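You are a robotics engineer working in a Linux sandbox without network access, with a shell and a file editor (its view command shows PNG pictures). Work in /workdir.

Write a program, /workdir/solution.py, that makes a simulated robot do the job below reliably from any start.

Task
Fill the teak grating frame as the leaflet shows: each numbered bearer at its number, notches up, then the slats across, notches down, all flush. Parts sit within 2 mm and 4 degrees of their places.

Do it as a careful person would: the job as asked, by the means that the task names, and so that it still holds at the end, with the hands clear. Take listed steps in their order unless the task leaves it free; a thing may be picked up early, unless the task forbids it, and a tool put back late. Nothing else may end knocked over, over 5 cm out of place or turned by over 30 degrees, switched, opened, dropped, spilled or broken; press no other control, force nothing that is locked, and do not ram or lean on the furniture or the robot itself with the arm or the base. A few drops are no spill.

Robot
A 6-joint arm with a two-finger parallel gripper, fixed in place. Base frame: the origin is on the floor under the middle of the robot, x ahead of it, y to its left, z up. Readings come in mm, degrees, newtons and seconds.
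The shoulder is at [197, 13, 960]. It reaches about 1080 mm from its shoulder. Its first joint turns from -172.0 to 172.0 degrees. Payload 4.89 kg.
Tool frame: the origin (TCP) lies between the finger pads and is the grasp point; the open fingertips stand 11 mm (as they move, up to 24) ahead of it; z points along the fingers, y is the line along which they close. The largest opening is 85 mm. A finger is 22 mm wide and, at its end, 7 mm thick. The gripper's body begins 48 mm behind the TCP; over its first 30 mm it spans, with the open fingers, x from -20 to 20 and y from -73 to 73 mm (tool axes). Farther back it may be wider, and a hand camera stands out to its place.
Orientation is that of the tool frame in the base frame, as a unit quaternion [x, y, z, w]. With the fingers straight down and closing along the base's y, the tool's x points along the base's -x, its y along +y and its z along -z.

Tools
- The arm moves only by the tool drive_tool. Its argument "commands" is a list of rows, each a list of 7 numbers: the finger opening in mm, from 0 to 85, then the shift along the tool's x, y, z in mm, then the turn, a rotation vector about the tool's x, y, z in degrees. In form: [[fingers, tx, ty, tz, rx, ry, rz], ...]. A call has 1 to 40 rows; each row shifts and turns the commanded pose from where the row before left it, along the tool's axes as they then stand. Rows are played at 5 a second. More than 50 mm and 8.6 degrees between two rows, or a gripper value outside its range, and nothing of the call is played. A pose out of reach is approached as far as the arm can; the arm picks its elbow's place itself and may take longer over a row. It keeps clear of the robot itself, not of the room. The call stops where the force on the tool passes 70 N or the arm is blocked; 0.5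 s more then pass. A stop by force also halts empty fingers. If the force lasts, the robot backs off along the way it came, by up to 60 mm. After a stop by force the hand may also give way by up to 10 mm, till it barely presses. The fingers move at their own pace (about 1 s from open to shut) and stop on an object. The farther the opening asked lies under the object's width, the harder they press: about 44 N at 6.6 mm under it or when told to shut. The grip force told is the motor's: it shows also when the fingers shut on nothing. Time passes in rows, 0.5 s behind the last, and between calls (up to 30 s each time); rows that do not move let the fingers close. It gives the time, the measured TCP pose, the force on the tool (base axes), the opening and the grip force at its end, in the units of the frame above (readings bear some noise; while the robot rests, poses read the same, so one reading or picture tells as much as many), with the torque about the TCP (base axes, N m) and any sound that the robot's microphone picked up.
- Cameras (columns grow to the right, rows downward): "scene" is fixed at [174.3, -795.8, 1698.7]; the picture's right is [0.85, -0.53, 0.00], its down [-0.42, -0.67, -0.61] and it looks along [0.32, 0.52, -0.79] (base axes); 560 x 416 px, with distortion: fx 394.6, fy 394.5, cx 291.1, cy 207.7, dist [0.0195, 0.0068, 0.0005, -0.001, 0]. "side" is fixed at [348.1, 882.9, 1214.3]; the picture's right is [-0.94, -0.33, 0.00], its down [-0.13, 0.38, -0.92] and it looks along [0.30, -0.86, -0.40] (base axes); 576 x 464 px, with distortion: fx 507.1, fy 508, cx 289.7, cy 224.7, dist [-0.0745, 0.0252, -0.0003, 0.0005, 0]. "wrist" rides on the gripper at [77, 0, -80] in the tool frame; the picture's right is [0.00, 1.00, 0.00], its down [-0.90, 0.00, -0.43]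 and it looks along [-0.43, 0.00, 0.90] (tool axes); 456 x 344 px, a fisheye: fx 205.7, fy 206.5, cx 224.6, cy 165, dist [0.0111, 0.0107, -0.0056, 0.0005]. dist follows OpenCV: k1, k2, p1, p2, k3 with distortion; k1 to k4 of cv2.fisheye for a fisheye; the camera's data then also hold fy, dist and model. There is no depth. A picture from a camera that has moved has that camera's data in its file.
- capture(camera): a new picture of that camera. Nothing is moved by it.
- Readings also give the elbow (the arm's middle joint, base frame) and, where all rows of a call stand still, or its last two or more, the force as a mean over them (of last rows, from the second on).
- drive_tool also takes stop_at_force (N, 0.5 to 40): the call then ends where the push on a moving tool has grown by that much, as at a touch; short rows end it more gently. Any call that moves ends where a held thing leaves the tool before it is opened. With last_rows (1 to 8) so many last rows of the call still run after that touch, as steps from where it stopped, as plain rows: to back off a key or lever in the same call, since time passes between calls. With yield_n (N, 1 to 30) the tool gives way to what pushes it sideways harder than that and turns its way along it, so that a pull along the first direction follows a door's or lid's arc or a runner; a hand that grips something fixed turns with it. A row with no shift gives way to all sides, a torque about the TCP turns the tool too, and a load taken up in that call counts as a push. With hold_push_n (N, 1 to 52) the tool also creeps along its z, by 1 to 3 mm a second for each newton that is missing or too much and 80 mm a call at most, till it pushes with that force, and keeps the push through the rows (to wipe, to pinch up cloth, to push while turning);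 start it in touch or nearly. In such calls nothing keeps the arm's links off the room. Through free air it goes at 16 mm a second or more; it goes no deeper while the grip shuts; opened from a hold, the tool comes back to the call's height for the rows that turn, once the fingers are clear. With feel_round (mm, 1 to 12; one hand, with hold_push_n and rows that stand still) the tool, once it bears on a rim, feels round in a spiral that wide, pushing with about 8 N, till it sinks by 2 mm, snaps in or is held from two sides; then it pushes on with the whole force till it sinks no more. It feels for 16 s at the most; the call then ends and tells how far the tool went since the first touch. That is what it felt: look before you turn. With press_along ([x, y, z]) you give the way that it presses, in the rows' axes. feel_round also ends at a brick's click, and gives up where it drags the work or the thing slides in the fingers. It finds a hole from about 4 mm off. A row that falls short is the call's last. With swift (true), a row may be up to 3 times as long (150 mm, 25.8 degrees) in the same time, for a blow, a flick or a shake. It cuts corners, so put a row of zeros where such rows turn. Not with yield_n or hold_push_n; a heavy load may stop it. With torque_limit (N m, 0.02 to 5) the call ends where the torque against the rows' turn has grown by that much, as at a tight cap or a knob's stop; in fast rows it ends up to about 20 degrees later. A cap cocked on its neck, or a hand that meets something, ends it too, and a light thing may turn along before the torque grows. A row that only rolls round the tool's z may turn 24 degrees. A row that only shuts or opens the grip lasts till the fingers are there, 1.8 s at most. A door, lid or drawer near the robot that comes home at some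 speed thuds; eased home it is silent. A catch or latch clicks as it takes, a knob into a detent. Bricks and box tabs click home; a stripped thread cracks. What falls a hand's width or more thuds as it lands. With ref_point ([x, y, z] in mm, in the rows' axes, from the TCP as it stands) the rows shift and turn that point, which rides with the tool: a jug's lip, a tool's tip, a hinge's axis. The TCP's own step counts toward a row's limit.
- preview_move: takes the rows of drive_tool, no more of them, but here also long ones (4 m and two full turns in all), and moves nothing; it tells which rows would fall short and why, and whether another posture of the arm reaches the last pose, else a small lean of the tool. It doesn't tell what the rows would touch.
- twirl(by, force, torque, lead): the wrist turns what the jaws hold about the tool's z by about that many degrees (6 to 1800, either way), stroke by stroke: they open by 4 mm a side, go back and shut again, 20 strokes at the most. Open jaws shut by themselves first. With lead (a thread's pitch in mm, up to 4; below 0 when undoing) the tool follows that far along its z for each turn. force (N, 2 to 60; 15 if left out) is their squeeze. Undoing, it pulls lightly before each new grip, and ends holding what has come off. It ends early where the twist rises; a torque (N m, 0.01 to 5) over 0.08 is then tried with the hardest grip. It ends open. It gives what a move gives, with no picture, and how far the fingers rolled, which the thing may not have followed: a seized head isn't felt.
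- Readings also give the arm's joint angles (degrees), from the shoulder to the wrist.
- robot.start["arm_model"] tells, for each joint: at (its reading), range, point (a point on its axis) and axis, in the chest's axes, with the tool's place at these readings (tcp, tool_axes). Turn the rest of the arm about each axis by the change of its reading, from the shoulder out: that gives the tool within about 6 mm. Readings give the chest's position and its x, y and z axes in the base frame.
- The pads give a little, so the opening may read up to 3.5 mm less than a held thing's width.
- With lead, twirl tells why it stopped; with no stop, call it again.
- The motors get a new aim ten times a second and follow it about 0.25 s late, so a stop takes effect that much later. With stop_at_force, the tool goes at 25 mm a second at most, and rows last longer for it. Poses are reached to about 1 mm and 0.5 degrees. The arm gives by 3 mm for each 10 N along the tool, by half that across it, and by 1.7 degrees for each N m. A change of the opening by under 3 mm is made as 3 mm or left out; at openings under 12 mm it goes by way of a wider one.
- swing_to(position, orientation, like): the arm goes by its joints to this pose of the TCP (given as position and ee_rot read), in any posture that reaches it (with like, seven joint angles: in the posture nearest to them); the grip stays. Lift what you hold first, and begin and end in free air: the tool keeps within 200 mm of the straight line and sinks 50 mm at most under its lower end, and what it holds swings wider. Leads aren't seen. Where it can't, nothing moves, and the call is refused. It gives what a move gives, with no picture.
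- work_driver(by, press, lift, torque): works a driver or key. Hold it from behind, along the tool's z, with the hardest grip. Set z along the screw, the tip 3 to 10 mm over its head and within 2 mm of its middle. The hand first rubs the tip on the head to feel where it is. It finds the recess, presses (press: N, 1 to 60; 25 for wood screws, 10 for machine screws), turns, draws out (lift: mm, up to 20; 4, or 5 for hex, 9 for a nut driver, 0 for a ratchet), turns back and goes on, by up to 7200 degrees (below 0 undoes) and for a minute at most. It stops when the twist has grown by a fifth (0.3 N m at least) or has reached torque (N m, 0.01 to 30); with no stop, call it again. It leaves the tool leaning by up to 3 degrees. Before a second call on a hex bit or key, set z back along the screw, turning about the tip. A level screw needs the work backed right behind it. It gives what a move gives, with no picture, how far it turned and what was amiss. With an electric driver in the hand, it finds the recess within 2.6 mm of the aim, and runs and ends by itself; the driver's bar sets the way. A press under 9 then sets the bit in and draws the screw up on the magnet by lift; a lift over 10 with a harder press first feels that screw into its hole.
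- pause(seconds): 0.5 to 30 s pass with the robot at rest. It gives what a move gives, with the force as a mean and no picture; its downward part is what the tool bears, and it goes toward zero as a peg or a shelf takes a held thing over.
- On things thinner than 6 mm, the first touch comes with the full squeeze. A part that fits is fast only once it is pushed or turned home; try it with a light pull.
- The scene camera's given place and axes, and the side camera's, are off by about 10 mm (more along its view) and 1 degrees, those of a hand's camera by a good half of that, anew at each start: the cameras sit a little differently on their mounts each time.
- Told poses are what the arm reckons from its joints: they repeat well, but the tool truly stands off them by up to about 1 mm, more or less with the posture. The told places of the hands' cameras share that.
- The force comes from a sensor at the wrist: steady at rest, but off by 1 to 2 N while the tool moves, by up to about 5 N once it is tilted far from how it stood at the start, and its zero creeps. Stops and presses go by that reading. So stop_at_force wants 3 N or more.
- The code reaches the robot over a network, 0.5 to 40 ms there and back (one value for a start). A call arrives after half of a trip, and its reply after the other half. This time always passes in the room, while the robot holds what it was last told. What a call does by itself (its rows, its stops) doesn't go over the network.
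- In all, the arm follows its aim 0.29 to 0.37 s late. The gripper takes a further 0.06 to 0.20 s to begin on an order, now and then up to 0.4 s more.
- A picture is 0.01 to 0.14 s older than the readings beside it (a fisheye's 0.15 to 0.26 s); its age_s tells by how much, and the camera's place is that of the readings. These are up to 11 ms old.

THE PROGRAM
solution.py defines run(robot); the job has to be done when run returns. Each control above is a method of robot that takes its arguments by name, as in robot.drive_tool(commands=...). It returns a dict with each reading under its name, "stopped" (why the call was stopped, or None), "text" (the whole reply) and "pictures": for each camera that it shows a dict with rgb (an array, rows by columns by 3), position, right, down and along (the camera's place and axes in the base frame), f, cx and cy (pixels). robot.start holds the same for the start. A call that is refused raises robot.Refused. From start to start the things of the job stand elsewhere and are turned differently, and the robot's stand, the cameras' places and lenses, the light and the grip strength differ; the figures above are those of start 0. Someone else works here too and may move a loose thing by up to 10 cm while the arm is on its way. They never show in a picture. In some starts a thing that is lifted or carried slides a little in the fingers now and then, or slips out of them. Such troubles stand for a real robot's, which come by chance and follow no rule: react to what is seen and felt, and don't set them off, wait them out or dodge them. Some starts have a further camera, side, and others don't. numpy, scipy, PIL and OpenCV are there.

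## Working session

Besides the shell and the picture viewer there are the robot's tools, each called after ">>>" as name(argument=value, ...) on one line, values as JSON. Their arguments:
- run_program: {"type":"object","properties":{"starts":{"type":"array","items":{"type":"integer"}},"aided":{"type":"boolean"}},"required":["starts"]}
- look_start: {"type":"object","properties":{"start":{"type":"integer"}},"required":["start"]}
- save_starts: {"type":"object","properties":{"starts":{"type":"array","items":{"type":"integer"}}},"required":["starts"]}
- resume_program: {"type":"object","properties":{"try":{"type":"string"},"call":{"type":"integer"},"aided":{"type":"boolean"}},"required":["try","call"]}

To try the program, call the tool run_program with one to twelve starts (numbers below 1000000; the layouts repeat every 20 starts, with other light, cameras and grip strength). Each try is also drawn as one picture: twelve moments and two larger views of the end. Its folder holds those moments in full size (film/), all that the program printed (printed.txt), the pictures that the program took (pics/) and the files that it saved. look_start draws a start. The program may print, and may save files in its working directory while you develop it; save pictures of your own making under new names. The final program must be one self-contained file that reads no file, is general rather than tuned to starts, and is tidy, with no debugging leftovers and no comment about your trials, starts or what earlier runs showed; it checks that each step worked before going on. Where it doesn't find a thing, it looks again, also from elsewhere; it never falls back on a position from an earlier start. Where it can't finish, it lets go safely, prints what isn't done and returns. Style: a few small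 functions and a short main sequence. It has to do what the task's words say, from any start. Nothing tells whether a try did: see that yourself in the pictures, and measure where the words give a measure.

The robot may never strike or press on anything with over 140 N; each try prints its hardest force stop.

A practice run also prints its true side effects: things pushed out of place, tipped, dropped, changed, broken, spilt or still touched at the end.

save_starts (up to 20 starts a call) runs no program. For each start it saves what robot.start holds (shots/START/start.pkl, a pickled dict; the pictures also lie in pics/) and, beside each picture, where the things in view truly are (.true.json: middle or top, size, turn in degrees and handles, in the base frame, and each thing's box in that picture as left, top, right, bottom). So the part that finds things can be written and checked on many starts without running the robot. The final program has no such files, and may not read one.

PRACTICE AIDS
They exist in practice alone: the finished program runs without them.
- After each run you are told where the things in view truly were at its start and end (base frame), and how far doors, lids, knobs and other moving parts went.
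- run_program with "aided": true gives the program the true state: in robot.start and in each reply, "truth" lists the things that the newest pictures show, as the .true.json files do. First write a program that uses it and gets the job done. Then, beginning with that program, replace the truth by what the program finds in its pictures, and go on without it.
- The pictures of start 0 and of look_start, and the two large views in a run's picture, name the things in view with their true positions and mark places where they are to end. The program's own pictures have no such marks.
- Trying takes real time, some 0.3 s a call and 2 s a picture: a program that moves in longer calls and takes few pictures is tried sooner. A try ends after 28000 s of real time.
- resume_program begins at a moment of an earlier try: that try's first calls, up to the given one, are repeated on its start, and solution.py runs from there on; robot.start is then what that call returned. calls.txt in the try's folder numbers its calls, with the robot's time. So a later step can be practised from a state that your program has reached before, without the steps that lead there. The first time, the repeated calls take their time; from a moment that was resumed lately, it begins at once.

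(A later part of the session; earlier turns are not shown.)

>>> run_program(starts=[120,221,322,423,524,625,726,827,928,1029])

```text
start 120: the program ran to its end; ended at 636 s after 403 calls; force stops 0; side effects: none; picture: runs/030_start120/film.png
truly, at the start (base frame, mm): grating bearer middle [647.0, 232.0, 749.0], turned -1.0 degrees; grating bearer middle [704.0, 382.0, 749.0], turned 174.0 degrees; grating bearer middle [585.0, 130.0, 749.0], turned -6.0 degrees; grating bearer middle [629.0, 273.0, 749.0], turned 0.0 degrees; grating bearer middle [611.0, 189.0, 749.0], turned 1.0 degrees; grating bearer middle [591.0, 323.0, 749.0], turned 1.0 degrees; grating slat middle [519.0, -338.0, 749.0], turned 1.0 degrees; grating slat middle [608.0, -380.0, 749.0], turned 0.0 degrees; grating slat middle [600.0, -420.0, 749.0], turned 0.0 degrees; grating slat middle [538.0, -469.0, 749.0], turned 0.0 degrees; grating slat middle [608.0, -500.0, 749.0], turned 0.0 degrees; grating slat middle [584.0, -544.0, 749.0], turned 0.0 degrees; grating slat middle [589.0, -638.0, 749.0], turned 161.0 degrees
truly, at the end (base frame, mm): grating bearer middle [517.0, -100.0, 758.0], turned 90.0 degrees; grating bearer middle [551.0, -100.0, 758.0], turned -90.0 degrees; grating bearer middle [585.0, -100.0, 758.0], turned 90.0 degrees; grating bearer middle [619.0, -100.0, 758.0], turned 90.0 degrees; grating bearer middle [653.0, -100.0, 758.0], turned 90.0 degrees; grating bearer middle [687.0, -100.0, 758.0], turned 90.0 degrees; grating slat middle [602.0, 2.0, 758.0], turned 0.0 degrees; grating slat middle [602.0, -32.0, 758.0], turned 0.0 degrees; grating slat middle [602.0, -66.0, 758.0], turned 0.0 degrees; grating slat middle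 [602.0, -100.0, 758.0], turned 0.0 degrees; grating slat middle [602.0, -134.0, 758.0], turned 0.0 degrees; grating slat middle [602.0, -168.0, 758.0], turned 0.0 degrees; grating slat middle [602.0, -202.0, 758.0], turned 180.0 degrees; leaflet middle [970.0, -95.0, 873.0], turned -92.0 degrees

start 221: the program ran to its end; ended at 567 s after 368 calls; force stops 0; side effects: none; picture: runs/030_start221/film.png
truly, at the start (base frame, mm): grating bearer middle [737.0, 225.0, 749.0], turned 4.0 degrees; grating bearer middle [760.0, 394.0, 749.0], turned -2.0 degrees; grating bearer middle [773.0, 123.0, 749.0], turned 1.0 degrees; grating bearer middle [747.0, 271.0, 749.0], turned -1.0 degrees; grating bearer middle [719.0, 169.0, 749.0], turned -3.0 degrees; grating bearer middle [892.0, 327.0, 749.0], turned -9.0 degrees; grating slat middle [685.0, -339.0, 749.0], turned -1.0 degrees; grating slat middle [769.0, -378.0, 749.0], turned 0.0 degrees; grating slat middle [762.0, -413.0, 749.0], turned 1.0 degrees; grating slat middle [795.0, -457.0, 749.0], turned 3.0 degrees; grating slat middle [758.0, -500.0, 749.0], turned 0.0 degrees; grating slat middle [750.0, -537.0, 749.0], turned 1.0 degrees; grating slat middle [798.0, -620.0, 749.0], turned -14.0 degrees
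truly, at the end (base frame, mm): grating bearer middle [667.0, -100.0, 758.0], turned 90.0 degrees; grating bearer middle [701.0, -100.0, 758.0], turned 90.0 degrees; grating bearer middle [735.0, -100.0, 758.0], turned 90.0 degrees; grating bearer middle [769.0, -100.0, 758.0], turned 90.0 degrees; grating bearer middle [803.0, -100.0, 758.0], turned 90.0 degrees; grating bearer middle [837.0, -100.0, 758.0], turned 90.0 degrees; grating slat middle [752.0, 2.0, 758.0], turned 0.0 degrees; grating slat middle [752.0, -32.0, 758.0], turned 0.0 degrees; grating slat middle [752.0, -66.0, 758.0], turned 0.0 degrees; grating slat middle [752.0, -100.0, 758.0], turned 0.0 degrees; grating slat middle [752.0, -134.0, 758.0], turned 0.0 degrees; grating slat middle [752.0, -168.0, 758.0], turned 0.0 degrees; grating slat middle [752.0, -202.0, 758.0], turned 0.0 degrees; leaflet middle [1121.0, -137.0, 873.0], turned -96.0 degrees

start 322: the program ran to its end; ended at 679 s after 421 calls; force stops 0; side effects: none; picture: runs/030_start322/film.png
truly, at the start (base frame, mm): grating bearer middle [680.0, 424.0, 749.0], turned 0.0 degrees; grating bearer middle [712.0, 563.0, 749.0], turned 0.0 degrees; grating bearer middle [749.0, 331.0, 749.0], turned -7.0 degrees; grating bearer middle [690.0, 473.0, 749.0], turned -1.0 degrees; grating bearer middle [695.0, 383.0, 749.0], turned -1.0 degrees; grating bearer middle [691.0, 520.0, 749.0], turned -1.0 degrees; grating slat middle [664.0, -141.0, 749.0], turned -3.0 degrees; grating slat middle [708.0, -180.0, 749.0], turned 0.0 degrees; grating slat middle [785.0, -213.0, 749.0], turned -1.0 degrees; grating slat middle [735.0, -259.0, 749.0], turned 0.0 degrees; grating slat middle [708.0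, -300.0, 749.0], turned 0.0 degrees; grating slat middle [661.0, -359.0, 749.0], turned 10.0 degrees; grating slat middle [683.0, -438.0, 749.0], turned 11.0 degrees
truly, at the end (base frame, mm): grating bearer middle [617.0, 100.0, 758.0], turned 90.0 degrees; grating bearer middle [651.0, 100.0, 758.0], turned 90.0 degrees; grating bearer middle [685.0, 100.0, 758.0], turned 90.0 degrees; grating bearer middle [719.0, 100.0, 758.0], turned 90.0 degrees; grating bearer middle [753.0, 100.0, 758.0], turned 90.0 degrees; grating bearer middle [787.0, 100.0, 758.0], turned 90.0 degrees; grating slat middle [702.0, 202.0, 758.0], turned 0.0 degrees; grating slat middle [702.0, 168.0, 758.0], turned 0.0 degrees; grating slat middle [702.0, 134.0, 758.0], turned 0.0 degrees; grating slat middle [702.0, 100.0, 758.0], turned 0.0 degrees; grating slat middle [702.0, 66.0, 758.0], turned 0.0 degrees; grating slat middle [702.0, 32.0, 758.0], turned 0.0 degrees; grating slat middle [702.0, -2.0, 758.0], turned 0.0 degrees; leaflet middle [1082.0, 222.0, 873.0], turned -82.0 degrees

start 423: the program ran to its end; ended at 808 s after 519 calls; force stops 0; side effects: none; picture: runs/030_start423/film.png
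truly, at the start (base frame, mm): grating bearer middle [639.0, 382.0, 749.0], turned -1.0 degrees; grating bearer middle [696.0, 531.0, 749.0], turned 7.0 degrees; grating bearer middle [609.0, 266.0, 749.0], turned 0.0 degrees; grating bearer middle [655.0, 422.0, 749.0], turned -2.0 degrees; grating bearer middle [599.0, 318.0, 749.0], turned 6.0 degrees; grating bearer middle [658.0, 481.0, 749.0], turned 0.0 degrees; grating slat middle [600.0, -171.0, 749.0], turned 4.0 degrees; grating slat middle [645.0, -228.0, 749.0], turned -1.0 degrees; grating slat middle [661.0, -272.0, 749.0], turned 4.0 degrees; grating slat middle [642.0, -310.0, 749.0], turned 0.0 degrees; grating slat middle [655.0, -346.0, 749.0], turned -1.0 degrees; grating slat middle [659.0, -380.0, 749.0], turned 0.0 degrees; grating slat middle [700.0, -462.0, 749.0], turned 160.0 degrees
truly, at the end (base frame, mm): grating bearer middle [567.0, 50.0, 758.0], turned 90.0 degrees; grating bearer middle [601.0, 50.0, 758.0], turned 90.0 degrees; grating bearer middle [635.0, 50.0, 758.0], turned 90.0 degrees; grating bearer middle [669.0, 50.0, 758.0], turned 90.0 degrees; grating bearer middle [703.0, 50.0, 758.0], turned 90.0 degrees; grating bearer middle [737.0, 50.0, 758.0], turned 90.0 degrees; grating slat middle [652.0, 152.0, 758.0], turned 0.0 degrees; grating slat middle [652.0, 118.0, 758.0], turned 0.0 degrees; grating slat middle [652.0, 84.0, 758.0], turned 0.0 degrees; grating slat middle [652.0, 50.0, 758.0], turned 0.0 degrees; grating slat middle [652.0, 16.0, 758.0], turned 0.0 degrees; grating slat middle [652.0, -18.0, 758.0], turned 0.0 degrees; grating slat middle [652.0, -53.0, 758.0], turned 180.0 degrees; leaflet middle [944.0, 134.0, 873.0], turned -85.0 degrees

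start 524: the program ran to its end; ended at 655 s after 403 calls; force stops 0; side effects: none; picture: runs/030_start524/film.png
truly, at the start (base frame, mm): grating bearer middle [790.0, 366.0, 749.0], turned 0.0 degrees; grating bearer middle [748.0, 573.0, 749.0], turned 162.0 degrees; grating bearer middle [722.0, 273.0, 749.0], turned 2.0 degrees; grating bearer middle [731.0, 418.0, 749.0], turned 3.0 degrees; grating bearer middle [735.0, 322.0, 749.0], turned 0.0 degrees; grating bearer middle [645.0, 468.0, 749.0], turned -4.0 degrees; grating slat middle [704.0, -176.0, 749.0], turned 7.0 degrees; grating slat middle [649.0, -230.0, 749.0], turned 0.0 degrees; grating slat middle [703.0, -270.0, 749.0], turned 1.0 degrees; grating slat middle [702.0, -308.0, 749.0], turned 2.0 degrees; grating slat middle [670.0, -355.0, 749.0], turned 2.0 degrees; grating slat middle [645.0, -403.0, 749.0], turned 2.0 degrees; grating slat middle [672.0, -480.0, 749.0], turned 1.0 degrees
truly, at the end (base frame, mm): grating bearer middle [617.0, 50.0, 758.0], turned 90.0 degrees; grating bearer middle [651.0, 50.0, 758.0], turned -90.0 degrees; grating bearer middle [685.0, 50.0, 758.0], turned 90.0 degrees; grating bearer middle [719.0, 50.0, 758.0], turned 90.0 degrees; grating bearer middle [753.0, 50.0, 758.0], turned 90.0 degrees; grating bearer middle [787.0, 49.0, 758.0], turned 90.0 degrees; grating slat middle [702.0, 152.0, 758.0], turned 0.0 degrees; grating slat middle [702.0, 118.0, 758.0], turned 0.0 degrees; grating slat middle [702.0, 84.0, 758.0], turned 0.0 degrees; grating slat middle [702.0, 50.0, 758.0], turned 0.0 degrees; grating slat middle [702.0, 16.0, 758.0], turned 0.0 degrees; grating slat middle [702.0, -18.0, 758.0],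 turned 0.0 degrees; grating slat middle [702.0, -52.0, 758.0], turned 0.0 degrees; leaflet middle [1071.0, 32.0, 873.0], turned -74.0 degrees

start 625: the program ran to its end; ended at 575 s after 363 calls; force stops 0; side effects: none; picture: runs/030_start625/film.png
truly, at the start (base frame, mm): grating bearer middle [703.0, 283.0, 749.0], turned -2.0 degrees; grating bearer middle [822.0, 416.0, 749.0], turned 173.0 degrees; grating bearer middle [774.0, 170.0, 749.0], turned -5.0 degrees; grating bearer middle [652.0, 319.0, 749.0], turned 0.0 degrees; grating bearer middle [734.0, 236.0, 749.0], turned -4.0 degrees; grating bearer middle [652.0, 359.0, 749.0], turned -178.0 degrees; grating slat middle [721.0, -284.0, 749.0], turned -4.0 degrees; grating slat middle [660.0, -333.0, 749.0], turned 3.0 degrees; grating slat middle [650.0, -370.0, 749.0], turned 0.0 degrees; grating slat middle [620.0, -412.0, 749.0], turned -3.0 degrees; grating slat middle [658.0, -450.0, 749.0], turned 0.0 degrees; grating slat middle [741.0, -490.0, 749.0], turned -3.0 degrees; grating slat middle [686.0, -619.0, 749.0], turned -6.0 degrees
truly, at the end (base frame, mm): grating bearer middle [567.0, -50.0, 758.0], turned 90.0 degrees; grating bearer middle [601.0, -50.0, 758.0], turned -90.0 degrees; grating bearer middle [635.0, -50.0, 758.0], turned 90.0 degrees; grating bearer middle [669.0, -50.0, 758.0], turned 90.0 degrees; grating bearer middle [703.0, -50.0, 758.0], turned 90.0 degrees; grating bearer middle [737.0, -50.0, 758.0], turned -90.0 degrees; grating slat middle [652.0, 52.0, 758.0], turned 0.0 degrees; grating slat middle [652.0, 18.0, 758.0], turned 0.0 degrees; grating slat middle [652.0, -16.0, 758.0], turned 0.0 degrees; grating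 slat middle [652.0, -50.0, 758.0], turned 0.0 degrees; grating slat middle [652.0, -84.0, 758.0], turned 0.0 degrees; grating slat middle [652.0, -118.0, 758.0], turned 0.0 degrees; grating slat middle [652.0, -152.0, 758.0], turned 0.0 degrees; leaflet middle [997.0, -124.0, 873.0], turned -91.0 degrees

start 726: the program ran to its end; ended at 595 s after 366 calls; force stops 0; side effects: none; picture: runs/030_start726/film.png
truly, at the start (base frame, mm): grating bearer middle [647.0, 274.0, 749.0], turned 1.0 degrees; grating bearer middle [681.0, 423.0, 749.0], turned -179.0 degrees; grating bearer middle [629.0, 184.0, 749.0], turned -4.0 degrees; grating bearer middle [711.0, 314.0, 749.0], turned -179.0 degrees; grating bearer middle [667.0, 227.0, 749.0], turned -1.0 degrees; grating bearer middle [637.0, 356.0, 749.0], turned -1.0 degrees; grating slat middle [657.0, -282.0, 749.0], turned -3.0 degrees; grating slat middle [602.0, -327.0, 749.0], turned -1.0 degrees; grating slat middle [642.0, -373.0, 749.0], turned -3.0 degrees; grating slat middle [657.0, -414.0, 749.0], turned 0.0 degrees; grating slat middle [595.0, -453.0, 749.0], turned 3.0 degrees; grating slat middle [650.0, -490.0, 749.0], turned 0.0 degrees; grating slat middle [630.0, -623.0, 749.0], turned -47.0 degrees
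truly, at the end (base frame, mm): grating bearer middle [567.0, -50.0, 758.0], turned 90.0 degrees; grating bearer middle [601.0, -50.0, 758.0], turned -90.0 degrees; grating bearer middle [635.0, -50.0, 758.0], turned 90.0 degrees; grating bearer middle [669.0, -50.0, 758.0], turned -90.0 degrees; grating bearer middle [703.0, -50.0, 758.0], turned 90.0 degrees; grating bearer middle [737.0, -50.0, 758.0], turned 90.0 degrees; grating slat middle [652.0, 52.0, 758.0], turned 0.0 degrees; grating slat middle [652.0, 18.0, 758.0], turned 0.0 degrees; grating slat middle [652.0, -16.0, 758.0], turned 0.0 degrees; grating slat middle [652.0, -50.0, 758.0], turned 0.0 degrees; grating slat middle [652.0, -84.0, 758.0], turned 0.0 degrees; grating slat middle [652.0, -118.0, 758.0], turned 0.0 degrees; grating slat middle [652.0, -152.0, 758.0], turned 0.0 degrees; leaflet middle [969.0, -129.0, 873.0], turned -87.0 degrees

start 827: the program ran to its end; ended at 574 s after 362 calls; force stops 0; side effects: none; picture: runs/030_start827/film.png
truly, at the start (base frame, mm): grating bearer middle [747.0, 379.0, 749.0], turned 1.0 degrees; grating bearer middle [726.0, 527.0, 749.0], turned 10.0 degrees; grating bearer middle [802.0, 292.0, 749.0], turned 4.0 degrees; grating bearer middle [794.0, 430.0, 749.0], turned 0.0 degrees; grating bearer middle [752.0, 333.0, 749.0], turned 0.0 degrees; grating bearer middle [752.0, 462.0, 749.0], turned 0.0 degrees; grating slat middle [813.0, -190.0, 749.0], turned 2.0 degrees; grating slat middle [758.0, -230.0, 749.0], turned 0.0 degrees; grating slat middle [745.0, -262.0, 749.0], turned 1.0 degrees; grating slat middle [741.0, -315.0, 749.0], turned 1.0 degrees; grating slat middle [758.0, -350.0, 749.0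], turned 0.0 degrees; grating slat middle [806.0, -412.0, 749.0], turned -3.0 degrees; grating slat middle [814.0, -496.0, 749.0], turned 174.0 degrees
truly, at the end (base frame, mm): grating bearer middle [667.0, 50.0, 758.0], turned 90.0 degrees; grating bearer middle [701.0, 50.0, 758.0], turned 90.0 degrees; grating bearer middle [735.0, 50.0, 758.0], turned 90.0 degrees; grating bearer middle [769.0, 50.0, 758.0], turned 90.0 degrees; grating bearer middle [803.0, 50.0, 758.0], turned 90.0 degrees; grating bearer middle [837.0, 50.0, 758.0], turned 90.0 degrees; grating slat middle [752.0, 152.0, 758.0], turned 0.0 degrees; grating slat middle [752.0, 118.0, 758.0], turned 0.0 degrees; grating slat middle [752.0, 84.0, 758.0], turned 0.0 degrees; grating slat middle [752.0, 50.0, 758.0], turned 0.0 degrees; grating slat middle [752.0, 16.0, 758.0], turned 0.0 degrees; grating slat middle [752.0, -18.0, 758.0], turned 0.0 degrees; grating slat middle [752.0, -52.0, 758.0], turned 180.0 degrees; leaflet middle [1108.0, -74.0, 873.0], turned -108.0 degrees

start 928: the program ran to its end; ended at 891 s after 503 calls; force stops 0; side effects: none; picture: runs/030_start928/film.png
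truly, at the start (base frame, mm): grating bearer middle [635.0, 279.0, 749.0], turned -4.0 degrees; grating bearer middle [626.0, 437.0, 749.0], turned 16.0 degrees; grating bearer middle [611.0, 187.0, 749.0], turned 0.0 degrees; grating bearer middle [652.0, 319.0, 749.0], turned 0.0 degrees; grating bearer middle [630.0, 230.0, 749.0], turned 4.0 degrees; grating bearer middle [652.0, 362.0, 749.0], turned 0.0 degrees; grating slat middle [623.0, -275.0, 749.0], turned 6.0 degrees; grating slat middle [658.0, -330.0, 749.0], turned 0.0 degrees; grating slat middle [635.0, -378.0, 749.0], turned 0.0 degrees; grating slat middle [699.0, -414.0, 749.0], turned 0.0 degrees; grating slat middle [647.0, -455.0, 749.0], turned 0.0 degrees; grating slat middle [650.0, -490.0, 749.0], turned 0.0 degrees; grating slat middle [621.0, -610.0, 749.0], turned -19.0 degrees; leaflet middle [931.0, -70.0, 873.0], turned -86.0 degrees
truly, at the end (base frame, mm): grating bearer middle [567.0, -50.0, 758.0], turned 90.0 degrees; grating bearer middle [601.0, -50.0, 758.0], turned 90.0 degrees; grating bearer middle [635.0, -50.0, 758.0], turned 90.0 degrees; grating bearer middle [669.0, -50.0, 758.0], turned 90.0 degrees; grating bearer middle [703.0, -50.0, 758.0], turned 90.0 degrees; grating bearer middle [737.0, -50.0, 758.0], turned 90.0 degrees; grating slat middle [652.0, 52.0, 758.0], turned 0.0 degrees; grating slat middle [652.0, 18.0, 758.0], turned 0.0 degrees; grating slat middle [652.0, -16.0, 758.0], turned 0.0 degrees; grating slat middle [652.0, -50.0, 758.0], turned 0.0 degrees; grating slat middle [652.0, -84.0, 758.0], turned 0.0 degrees; grating slat middle [652.0, -118.0, 758.0], turned 0.0 degrees; grating slat middle [652.0, -152.0, 758.0], turned 0.0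 degrees; leaflet middle [931.0, -70.0, 873.0], turned -86.0 degrees

start 1029: the program ran to its end; ended at 661 s after 427 calls; force stops 0; side effects: none; picture: runs/030_start1029/film.png
truly, at the start (base frame, mm): grating bearer middle [652.0, 222.0, 749.0], turned -2.0 degrees; grating bearer middle [622.0, 407.0, 749.0], turned 162.0 degrees; grating bearer middle [676.0, 140.0, 749.0], turned 5.0 degrees; grating bearer middle [650.0, 273.0, 749.0], turned 2.0 degrees; grating bearer middle [652.0, 183.0, 749.0], turned 0.0 degrees; grating bearer middle [628.0, 320.0, 749.0], turned 4.0 degrees; grating slat middle [701.0, -328.0, 749.0], turned 3.0 degrees; grating slat middle [754.0, -369.0, 749.0], turned 0.0 degrees; grating slat middle [641.0, -408.0, 749.0], turned 0.0 degrees; grating slat middle [590.0, -457.0, 749.0], turned 2.0 degrees; grating slat middle [688.0, -506.0, 749.0], turned 1.0 degrees; grating slat middle [622.0, -576.0, 749.0], turned -9.0 degrees; grating slat middle [716.0, -702.0, 749.0], turned 177.0 degrees
truly, at the end (base frame, mm): grating bearer middle [567.0, -100.0, 758.0], turned 90.0 degrees; grating bearer middle [601.0, -100.0, 758.0], turned -90.0 degrees; grating bearer middle [635.0, -101.0, 758.0], turned 90.0 degrees; grating bearer middle [669.0, -100.0, 758.0], turned 90.0 degrees; grating bearer middle [703.0, -100.0, 758.0], turned 90.0 degrees; grating bearer middle [737.0, -100.0, 758.0], turned 90.0 degrees; grating slat middle [652.0, 2.0, 758.0], turned 0.0 degrees; grating slat middle [652.0, -32.0, 758.0], turned 0.0 degrees; grating slat middle [652.0, -66.0, 758.0], turned 0.0 degrees; grating slat middle [652.0, -100.0, 758.0], turned 0.0 degrees; grating slat middle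 [652.0, -134.0, 758.0], turned 0.0 degrees; grating slat middle [652.0, -168.0, 758.0], turned 0.0 degrees; grating slat middle [652.0, -202.0, 758.0], turned 180.0 degrees; leaflet middle [1018.0, -106.0, 873.0], turned -96.0 degrees
```

```bash
cd /workdir && cmp solution.py final.py && wc -l solution.py && ls runs | tail -12 && ls runs/030_start423 && cat runs/030_start423/printed.txt; ls runs/030_start423/pics | wc -l
```

```text
941 solution.py
029_start4
029_start6
030_start1029
030_start120
030_start221
030_start322
030_start423
030_start524
030_start625
030_start726
030_start827
030_start928
calls.txt
film
film.png
pics
printed.txt
solution.py
206
```

```bash
cd /workdir && cat solution.py | sed -n 1,480p
```

```text
"""Fill the teak grating frame: bearers 1 to 6, then the seven slats from left to right.

The wrist camera finds the frame and the bars; a bearer's number follows from its length.
Each bar is picked, measured in the hand, worked into its seat and felt to be flush.

Lengths are in mm, angles in degrees. A pose is [x, y, z, yaw]. The hand points straight
down; its own frame has the TCP as origin, z up and the camera on the -x side.
"""
from contextlib import suppress
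from dataclasses import dataclass

import cv2
import numpy as np
from scipy.spatial.transform import Rotation

# The kit. The frame's x runs from its long rail to its short one, and its z = 0 is its top.
PITCH, WIDTH, HEIGHT, SLOT, TONGUE = 34.0, 15.0, 18.0, 16.6, 10.0
INNER_X, INNER_Y, TAPER, RAIL = 111.6, 138.8, 0.15, 28.1
FRAME_HEIGHT, BOARD_X, BOARD_Y = 27.0, 170.0, 205.0
SLAT_LENGTH = 241.8
BEARER_LENGTHS = 319.5 - 2 * TAPER * PITCH * np.arange(6)

# The workplace and the arm.
WORK_AREA = 195, 690            # half sizes of the clear bench round the frame's middle
WORK_HEIGHT = 765               # guess at the frame's top, for the first look only
STRETCH = 805.0                 # usable length from shoulder to wrist
WRIST = 100.0, 127.0, 242.0     # the TCP lies so far out, aside and down from the wrist
TIP = 24.0                      # the nearly shut fingertips stand this far under the TCP
NARROW = 23.0                   # opening that fits round one bar and between its neighbours
CARRY = 24.0                    # step for each row with a bar in the hand
LEAN = 40.0                     # a bar stood on its edge at this angle goes over at a nudge
FLIP = Rotation.from_euler("y", 180, degrees=True)      # from the hand's axes to the tool's


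class Trouble(Exception):
    """The job cannot go on."""


class Slipped(Trouble):
    """The held bar has left the fingers."""


# ---------------------------------------------------------------- geometry

def turn(yaw):
    c, s = np.cos(np.radians(yaw)), np.sin(np.radians(yaw))
    return np.array([[c, -s, 0], [s, c, 0], [0, 0, 1]])


def compose(pose, local):
    """The pose `local`, given in the axes of `pose`, in the axes that `pose` is given in."""
    return np.r_[pose[:3] + turn(pose[3]) @ local[:3], pose[3] + local[3]]


def inverse(pose):
    return np.r_[-turn(-pose[3]) @ pose[:3], -pose[3]]


def points_from(pose, points):
    """Points given in the axes of a pose, in the axes that the pose is given in."""
    return points @ turn(pose[3]).T + pose[:3]


def points_in(pose, points):
    """Points as they lie in the axes of a pose."""
    return (points - pose[:3]) @ turn(pose[3])


def grid(half_x, half_y, cell):
    """A level grid of points round the origin."""
    x, y = np.meshgrid(np.arange(-half_x, half_x + 1, cell), np.arange(-half_y, half_y + 1, cell), indexing="ij")
    return np.stack([x, y, 0.0 * x], -1)


def box_distance(points, pose, half_x, half_y):
    """How far points lie outside a rectangle, as seen from above."""
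    local = abs(points_in(pose, points))
    return np.maximum(local[..., 0] - half_x, local[..., 1] - half_y)


# ---------------------------------------------------------------- the arm

class Arm:
    def __init__(self, robot):
        self.robot, self.reading, self.opening = robot, robot.start, 85.0
        self.base = np.add(robot.start["chest position"], robot.start["arm_model"]["point"][0])

    @property
    def tool(self):
        return Rotation.from_quat(self.reading["ee_rot"])

    @property
    def pose(self):
        ahead = (self.tool * FLIP).apply([1, 0, 0])
        return np.r_[self.reading["position"], np.degrees(np.arctan2(ahead[1], ahead[0]))]

    def within_reach(self, pose):
        """The pose, drawn in toward the arm's base as far as the upright hand needs."""
        offset = pose[:3] - self.base
        limit = np.hypot(np.sqrt(STRETCH ** 2 - (offset[2] + WRIST[2]) ** 2) + WRIST[0], WRIST[1])
        return pose - np.r_[offset[:2] * max(0, 1 - limit / np.hypot(*offset[:2])), 0, 0]

    def reaches(self, pose):
        return np.allclose(self.within_reach(pose), pose)

    def drive(self, rows, **guard):
        """Play the rows and come to rest; False where the guard ended them."""
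        rows = [[self.opening, *map(float, row)] for row in [*rows, np.zeros(6)]]
        for first in range(0, len(rows), 40):
            self.reading = self.robot.drive_tool(commands=rows[first:first + 40], **guard)
            stopped = self.reading["stopped"]
            if stopped and "left the tool" in stopped:
                raise Slipped("a bar left the fingers")
            if stopped and not guard:
                raise Trouble("the arm was " + stopped)
            if stopped:
                return False
        return True

    def rest(self):
        self.drive([np.zeros(6)])

    def move(self, *poses, step=40.0, lean=0.0, recline=0.0):
        """Go in straight lines through the poses, the hand leaning to its left and reclining backward."""
        place, axes, rows = self.pose[:3], self.tool, []
        for pose in map(self.within_reach, poses):
            shift = pose[:3] - place
            aim = Rotation.from_euler("xyz", [-lean, -recline, pose[3]], degrees=True) * FLIP
            spin = (axes.inv() * aim).as_rotvec(degrees=True)
            count = int(max(np.linalg.norm(shift) / step, np.linalg.norm(spin) / (step / 5))) + 1
            for _ in range(count):
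                rows.append(np.r_[axes.inv().apply(shift), spin] / count)
                axes = axes * Rotation.from_rotvec(spin / count, degrees=True)
            place = pose[:3]
        self.drive(rows)

    def shift(self, way, step, **guard):
        """Go this way, given in the base's axes, without turning."""
        count = int(np.linalg.norm(way) / step) + 1
        return self.drive([np.r_[self.tool.inv().apply(way), 0, 0, 0] / count] * count, **guard)

    def settle(self, pose, tolerance=0.45):
        """Reach a pose closely, with a run-up because joints stick over tiny steps."""
        for _ in range(4):
            self.move(pose + [2, 2, 3, 1], pose)
            error = self.pose - pose
            if np.hypot(*error[:2]) < tolerance and abs((error[3] + 180) % 360 - 180) < tolerance / 3:
                return

    def rise(self, z):
        if z > self.pose[2]:
            self.move(np.r_[self.pose[:2], z, self.pose[3]], step=25)

    def lower(self, z, force=4.0, step=2.0):
        """Go straight down to z; False where something was met on the way."""
        return self.shift([0, 0, z - self.pose[2]], step, stop_at_force=force)

    def pull(self):
        """Lift what was just gripped a little; False where it holds fast."""
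        return self.shift([0, 0, 20], 2.5, stop_at_force=20)

    def wiggle(self, size):
        """Shift and turn to and fro about the present pose while pressing down lightly."""
        phase = np.linspace(0, 2 * np.pi, 25)[:, None]
        path = size * np.sin(phase * [2, 1, 0, 0, 0, 3]) * [1, 0.7, 0, 0, 0, 0.5]
        self.drive(np.diff(path, axis=0), hold_push_n=3)

    def fingers(self, opening):
        self.opening = opening
        self.rest()

    def grip(self):
        """Shut the fingers; the width of what they hold."""
        self.fingers(0.0)
        return self.reading["width"]

    def release(self):
        self.fingers(min(85.0, self.reading["width"] + 5))

    def release_sweeping(self, way):
        """Let go in the middle of a sideways sweep, so that the trailing finger nudges the bar."""
        row = [*map(float, self.tool.inv().apply(way) / 8), 0, 0, 0]
        self.opening = self.reading["width"] + 3.3
        self.reading = self.robot.drive_tool(commands=[[0, *row]] * 2 + [[self.opening, *row]] * 6)

    def touch(self, above, lowest):
        """Feel downward from there with the shut fingertips; the height of what they meet, or None."""
        self.rise(above[2] + TIP)
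        self.opening = 0.0
        self.move(above + [0, 0, TIP, 0])
        if self.lower(lowest + TIP):
            return None
        self.shift([0, 0, -2], 1.1)
        return self.pose[2] - TIP


# ---------------------------------------------------------------- pictures

def redness(rgb):
    return np.log((np.maximum(rgb[..., 0], 0) + 8) / (np.maximum(rgb[..., 1], 0) + 8))


class View:
    """A wrist picture. `fix` (turn and shift in the camera's axes) corrects the told mounting,
    and `pale` is the redness of the bare bench in this light."""

    def __init__(self, picture, hand, opening, fix):
        self.lens, self.hand, self.opening, self.fix = picture, hand, opening, fix
        self.place = np.array(picture["position"], float)
        self.axes = Rotation.from_matrix(np.array([picture[k] for k in ("right", "down", "along")]).T)
        self.rgb = cv2.GaussianBlur(picture["rgb"].astype(np.float32), (0, 0), 0.6)
        upper = self.rgb[:len(self.rgb) * 2 // 3]
        self.pale = np.percentile(redness(upper)[upper[..., 1] > np.median(upper[..., 1])], 30)

    def centre(self):
        return self.place + self.axes.apply(self.fix[3:])

    def project(self, points):
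        axes = self.axes * Rotation.from_rotvec(self.fix[:3], degrees=True)
        ray = (points - self.centre()) @ axes.as_matrix()
        radius = np.hypot(ray[..., 0], ray[..., 1]) + 1e-9
        angle = np.arctan2(radius, ray[..., 2])
        scale = angle * np.polyval([*self.lens["dist"][::-1], 1], angle ** 2) / radius
        return (ray[..., :2] * scale[..., None] * [self.lens["f"], self.lens["fy"]]
                + [self.lens["cx"], self.lens["cy"]])

    def sees(self, points):
        """Which points lie inside the picture and show before or between the fingers."""
        u, v = np.moveaxis(self.project(points), -1, 0)
        rows, columns = self.rgb.shape[:2]
        inside = (np.hypot(u - self.lens["cx"], v - self.lens["cy"]) < 0.48 * columns) & (v > 3) & (v < rows - 4)
        eye = points_in(self.hand, self.centre())
        ray = points_in(self.hand, points) - eye
        slope = ray[..., 1:] / np.maximum(ray[..., :1], 1e-6)
        before = eye[2] + slope[..., 1] * (-14 - eye[0]) < -TIP - 2
        between = ((abs(eye[1] + slope[..., 0] * (12 - eye[0])) < self.opening / 2 - 1.5)
                   & (eye[2] + slope[..., 1] * (20 - eye[0]) < 42))
        return inside & (before | between)

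    def sample(self, pixels):
        pixels = pixels.astype(np.float32)
        return cv2.remap(self.rgb, pixels[..., 0], pixels[..., 1], cv2.INTER_CUBIC)

    def teak(self, points):
        """How teak-coloured a grid of points looks, from 0 to 1; NaN where it is not seen."""
        rgb = self.sample(self.project(points))
        value = np.clip((redness(rgb) - self.pale - 0.08) / 0.22, 0, 1)
        return np.where(self.sees(points) & (rgb.max(axis=-1) > 40), value, np.nan)


class Match:
    """Where a view shows the given edges, each sought within `reach` pixels across itself."""

    def __init__(self, view, edges, reach):
        points, normals = edges[:, :3], edges[:, 3:]
        pixel = view.project(points)
        along = view.project(points + np.cross([0, 0, 0.5], normals)) - pixel
        along /= np.linalg.norm(along, axis=1, keepdims=True)
        across = along[:, ::-1] * [-1, 1]
        scale = ((view.project(points + normals) - pixel) * across).sum(1)
        across *= np.sign(scale)[:, None]
        steps = np.arange(-reach - 1, reach + 1.1, 0.25)
        line = pixel[:, None] + steps[:, None] * across[:, None]
        profiles = sum(view.sample(line + k * along[:, None]) for k in (-1, 0, 1)) / 3
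        offset, contrast = self.sharpest(profiles, steps, reach)
        # An upright face that shows as a thin strip blurs into its own upper edge.
        face = ((view.project(points - [0, 0, HEIGHT / 2]) - pixel) * across).sum(1)
        self.visible = view.sees(points) & (abs(scale) > 0.3) & ((face < 0.2) | (face > 3))
        self.found = self.visible & (contrast > 5)
        self.view, self.across, self.pixel = view, across, pixel + offset[:, None] * across

    @staticmethod
    def sharpest(profiles, steps, reach):
        """Place and strength of the strongest change of colour near the middle of each profile."""
        contrast, steps = np.linalg.norm(profiles[:, 4:] - profiles[:, :-4], axis=2), steps[3:-3]
        left, middle, right = contrast[:, :-2], contrast[:, 1:-1], contrast[:, 2:]
        peaks = middle * (middle >= left) * (middle > right)
        best = np.arange(len(peaks)), np.argmax(peaks * np.exp(-0.5 * (steps / reach) ** 2), axis=1)
        bend = np.minimum(left[best] - 2 * middle[best] + right[best], -1e-6)
        return steps[best[1]] + 0.125 * (left[best] - right[best]) / bend, peaks[best]

    def errors(self, edges):
        return ((self.view.project(edges[:, :3]) - self.pixel) * self.across).sum(1)

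    def support(self, edges):
        """The share of the visible edges that the picture bears out."""
        return (self.found & (abs(self.errors(edges)) < 1)).sum() / max(self.visible.sum(), 1)


def fit(views, model, start, spread, reaches):
    """Adjust the numbers `start`, each known to about `spread`, till the edges model(numbers)
    lie on those in the views. Gives the numbers and their support in the worst view."""
    numbers = start = np.array(start, float)
    stiffness = np.ones(len(start)) / np.square(spread)

    def errors(values):
        edges = model(values)
        return np.concatenate([match.errors(edges)[match.found] for match in matches])

    for reach in reaches:
        matches = [Match(view, model(numbers), reach) for view in views]
        now = errors(numbers)
        slopes = np.array([(errors(numbers + step) - now) / 0.01 for step in 0.01 * np.eye(len(start))])
        change = np.zeros(len(start))
        for width in np.geomspace(reach, reach / 5, 8):
            weighted = slopes / (1 + ((now + change @ slopes) / width) ** 2)
            change = np.linalg.solve(weighted @ slopes.T + np.diag(stiffness),
                                     stiffness * (start - numbers) - weighted @ now)
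        numbers = numbers + change
    return numbers, min(match.support(model(numbers)) for match in matches)


def best_match(picture, points, pattern, yaws):
    """Where pattern(points in its own axes) best fits a map over the grid of points: (score, pose)."""
    cell = points[0, 1, 1] - points[0, 0, 1]
    half = int(240 / cell)
    patch, best = grid(half * cell, half * cell, cell), (-np.inf, None)
    for yaw in yaws:
        template = pattern(patch @ turn(yaw)).astype(np.float32)
        scores = cv2.matchTemplate(picture.astype(np.float32), template, cv2.TM_CCORR)
        _, score, _, (column, row) = cv2.minMaxLoc(scores)
        if score > best[0]:
            best = score, np.r_[points[row + half, column + half], yaw]
    return best


# ---------------------------------------------------------------- the parts

def edge(start, end, normal, count):
    """Sample points (x, y, z and the outward normal) along the upper edge of an upright face."""
    along = np.linspace([*start, 0], [*end, 0], count + 2)[1:-1]
    return np.hstack([along, np.tile([*normal, 0] / np.hypot(*normal), (count, 1))])


def mirrored(edges, *axes):
    edges = np.vstack(edges)
    for axis in axes:
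        edges = np.vstack([edges, edges * np.where(np.arange(6) % 3 == axis, -1, 1)])
    return edges


def placed(edges, pose):
    return np.hstack([points_from(pose, edges[:, :3]), edges[:, 3:] @ turn(pose[3]).T])


def frame_edges():
    """The edges round the empty frame's top, with its slots."""
    half, back, outer = SLOT / 2, INNER_X + TONGUE, INNER_Y + RAIL
    rails = [edge((INNER_X + RAIL, 0), (INNER_X + RAIL, 75), (1, 0), 8)]
    for y in PITCH * np.arange(3.0):
        rails += [edge((INNER_X, y + half), (INNER_X, y + PITCH - half), (-1, 0), 3)]
    sides = [edge((-135, outer + 135 * TAPER), (135, outer - 135 * TAPER), (TAPER, 1), 25)]
    for y in PITCH * np.arange(-3.0, 4):
        sides += [mirrored([edge((back, y - half), (back, y + half), (-1, 0), 2),
                            edge((INNER_X, y + half), (back, y + half), (0, -1), 2)], 0)]
        ends = [(x, INNER_Y - TAPER * x) for x in (y - PITCH / 2 + half, y + PITCH / 2 - half)]
        sides += [edge(*ends, (-TAPER, -1), 3)]
    for x in PITCH * np.arange(-2.5, 3):
        for side in (-1, 1):
            wall, mouth = x + side * half, INNER_Y - TAPER * (x + side * half)
            sides += [edge((wall, mouth), (wall, mouth + TONGUE), (-side, 0), 2)]
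    return np.vstack([mirrored(rails, 0, 1), mirrored(sides, 1)])


def frame_zone(points, margin):
    """Which points, in the frame's axes, lie within the frame's opening grown by the margin."""
    x, y = points[..., 0], points[..., 1]
    return (abs(x) < INNER_X + margin) & (abs(y) < INNER_Y - TAPER * x + margin)


def spot_frame(view):
    """The frame's rough pose in one view, or None."""
    def pattern(local):
        rails = frame_zone(local, RAIL) & ~frame_zone(local, 0)
        around = frame_zone(local, RAIL + 12) & ~rails & ~frame_zone(local, -40)
        return rails / rails.sum() - around / around.sum()

    x, y, _ = view.centre()
    grids = [grid(600, 600, 4) + [x + 100, y, WORK_HEIGHT + z] for z in (-30, 0, 30)]
    matches = [best_match(np.nan_to_num(view.teak(points) - 0.5), points, pattern, range(-180, 180, 3))
               for points in grids]
    score, pose = max(matches, key=lambda match: match[0])
    return pose if score > 0.45 else None


@dataclass(eq=False)
class Bar:
    """A bearer or a slat, or the seat for one."""
    pose: np.ndarray    # the middle of its top
    length: float

    @property
    def is_bearer(self):
        return self.length > SLAT_LENGTH + 12

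    def along(self, x):
        return compose(self.pose, np.array([x, 0, 0, 0]))

    def distance(self, points):
        return box_distance(points, self.pose, self.length / 2, WIDTH / 2)

    def handy(self, x):
        """Whether it can be seen and seated well with its middle so far ahead of the TCP."""
        return abs(x) < 60 if self.is_bearer else 5 < x < 70

    def edges(self):
        """The edges round its top, in its own axes; a bearer's top has the notches."""
        end, side = self.length / 2, WIDTH / 2
        edges = [edge((end, 0), (end, side), (1, 0), 3)]
        if not self.is_bearer:
            return mirrored(edges + [edge((0, side), (end, side), (0, 1), 20)], 0, 1)
        starts = PITCH * np.arange(4) + SLOT / 2
        for start, stop in zip(starts, [*starts[1:] - SLOT, end]):
            edges += [edge((start, side), (stop, side), (0, 1), int((stop - start) / 4)),
                      edge((start, 0), (start, side), (-1, 0), 1)]
            if stop < end:
                edges += [edge((stop, 0), (stop, side), (1, 0), 1)]
        return mirrored(edges, 0, 1)

    def fit_to(self, view, length_spread, reaches):
        """Correct the lying bar's pose and length by the view; False where it is not there."""
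        shape = self.edges()
        ends = abs(shape[:, 0]) > self.length / 2 - 0.01

        def model(numbers):
            edges = shape.copy()
            edges[ends, 0] *= numbers[4] / self.length
            return placed(edges, numbers[:4])

        spread = [10, 10, 0.01, 5, length_spread]
        numbers, support = fit([view], model, np.r_[self.pose, self.length], spread, reaches)
        if support < 0.6:
            return False
        self.pose, self.length = numbers[:4], numbers[4]
        return True

    def teak_in(self, view, half_width):
        return view.teak(points_from(self.pose, grid(self.length / 2 - 5, half_width, 2)))

    def shows_in(self, view):
        """Whether there is teak all along it, as far as the view shows it."""
        return ((self.teak_in(view, 5) < 0.2).mean(axis=1) > 0.8).sum() < 3

    def stands_out_in(self, view):
        """Whether it is about as teak-coloured as anything beside it, which a shadow is not."""
        lines = np.nan_to_num(self.teak_in(view, 25)).mean(axis=0)
        return lines[10:16].mean() > 0.55 * lines.max()

    def tip_needed(self, view, on_side=False):
        """Which way the lying bar has to be tipped, by where its notches show: left (1), right (-1) or 0."""
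        colours = view.sample(view.project(points_from(self.pose, grid(2.5 * PITCH, 4, 1))))
        shade = np.log(np.maximum(colours, 8))
        wave = np.exp(2j * np.pi * np.arange(len(shade)) / PITCH) / len(shade)
        ripple = abs(np.einsum("xyc,x->yc", shade - shade.mean(axis=0), wave)).mean(axis=1)
        if on_side:
            return 1 if (ripple[-2:].sum() > ripple[:2].sum()) != self.is_bearer else -1
        return int((np.median(ripple) > 0.06) != self.is_bearer)


def strips(points, cell):
    """Split a patch of teak into straight strips of a bar's width: (middle, yaw, length)."""
    pattern = np.r_[[-1] * 6, [1] * 15, [-1] * 6]
    while len(points) * cell ** 2 > 0.5 * SLAT_LENGTH * WIDTH:
        best = 0, 0, 0
        for yaw in np.arange(-90, 90, 1.0):
            across = points @ turn(yaw)[:2, 1]
            low = across.min() - 30
            counts = np.bincount((across - low + 0.5).astype(int), minlength=len(pattern))
            scores = np.convolve(counts, pattern, "same")
            best = max(best, (scores.max(), yaw, low + scores.argmax()))
        score, yaw, middle = best
        if score * cell ** 2 < 0.3 * SLAT_LENGTH * WIDTH:
            return
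        along, across = (points @ turn(yaw)[:2, :2] - [0, middle]).T
        ordered = np.sort(along[abs(across) < 5])
        first, last = max(np.split(ordered, np.flatnonzero(np.diff(ordered) > 8) + 1), key=len)[[0, -1]]
        yield turn(yaw)[:2, :2] @ [(first + last) / 2, middle], yaw, last - first + cell
        points = points[(abs(across) > WIDTH / 2 + 2) | (along < first) | (along > last)]
```

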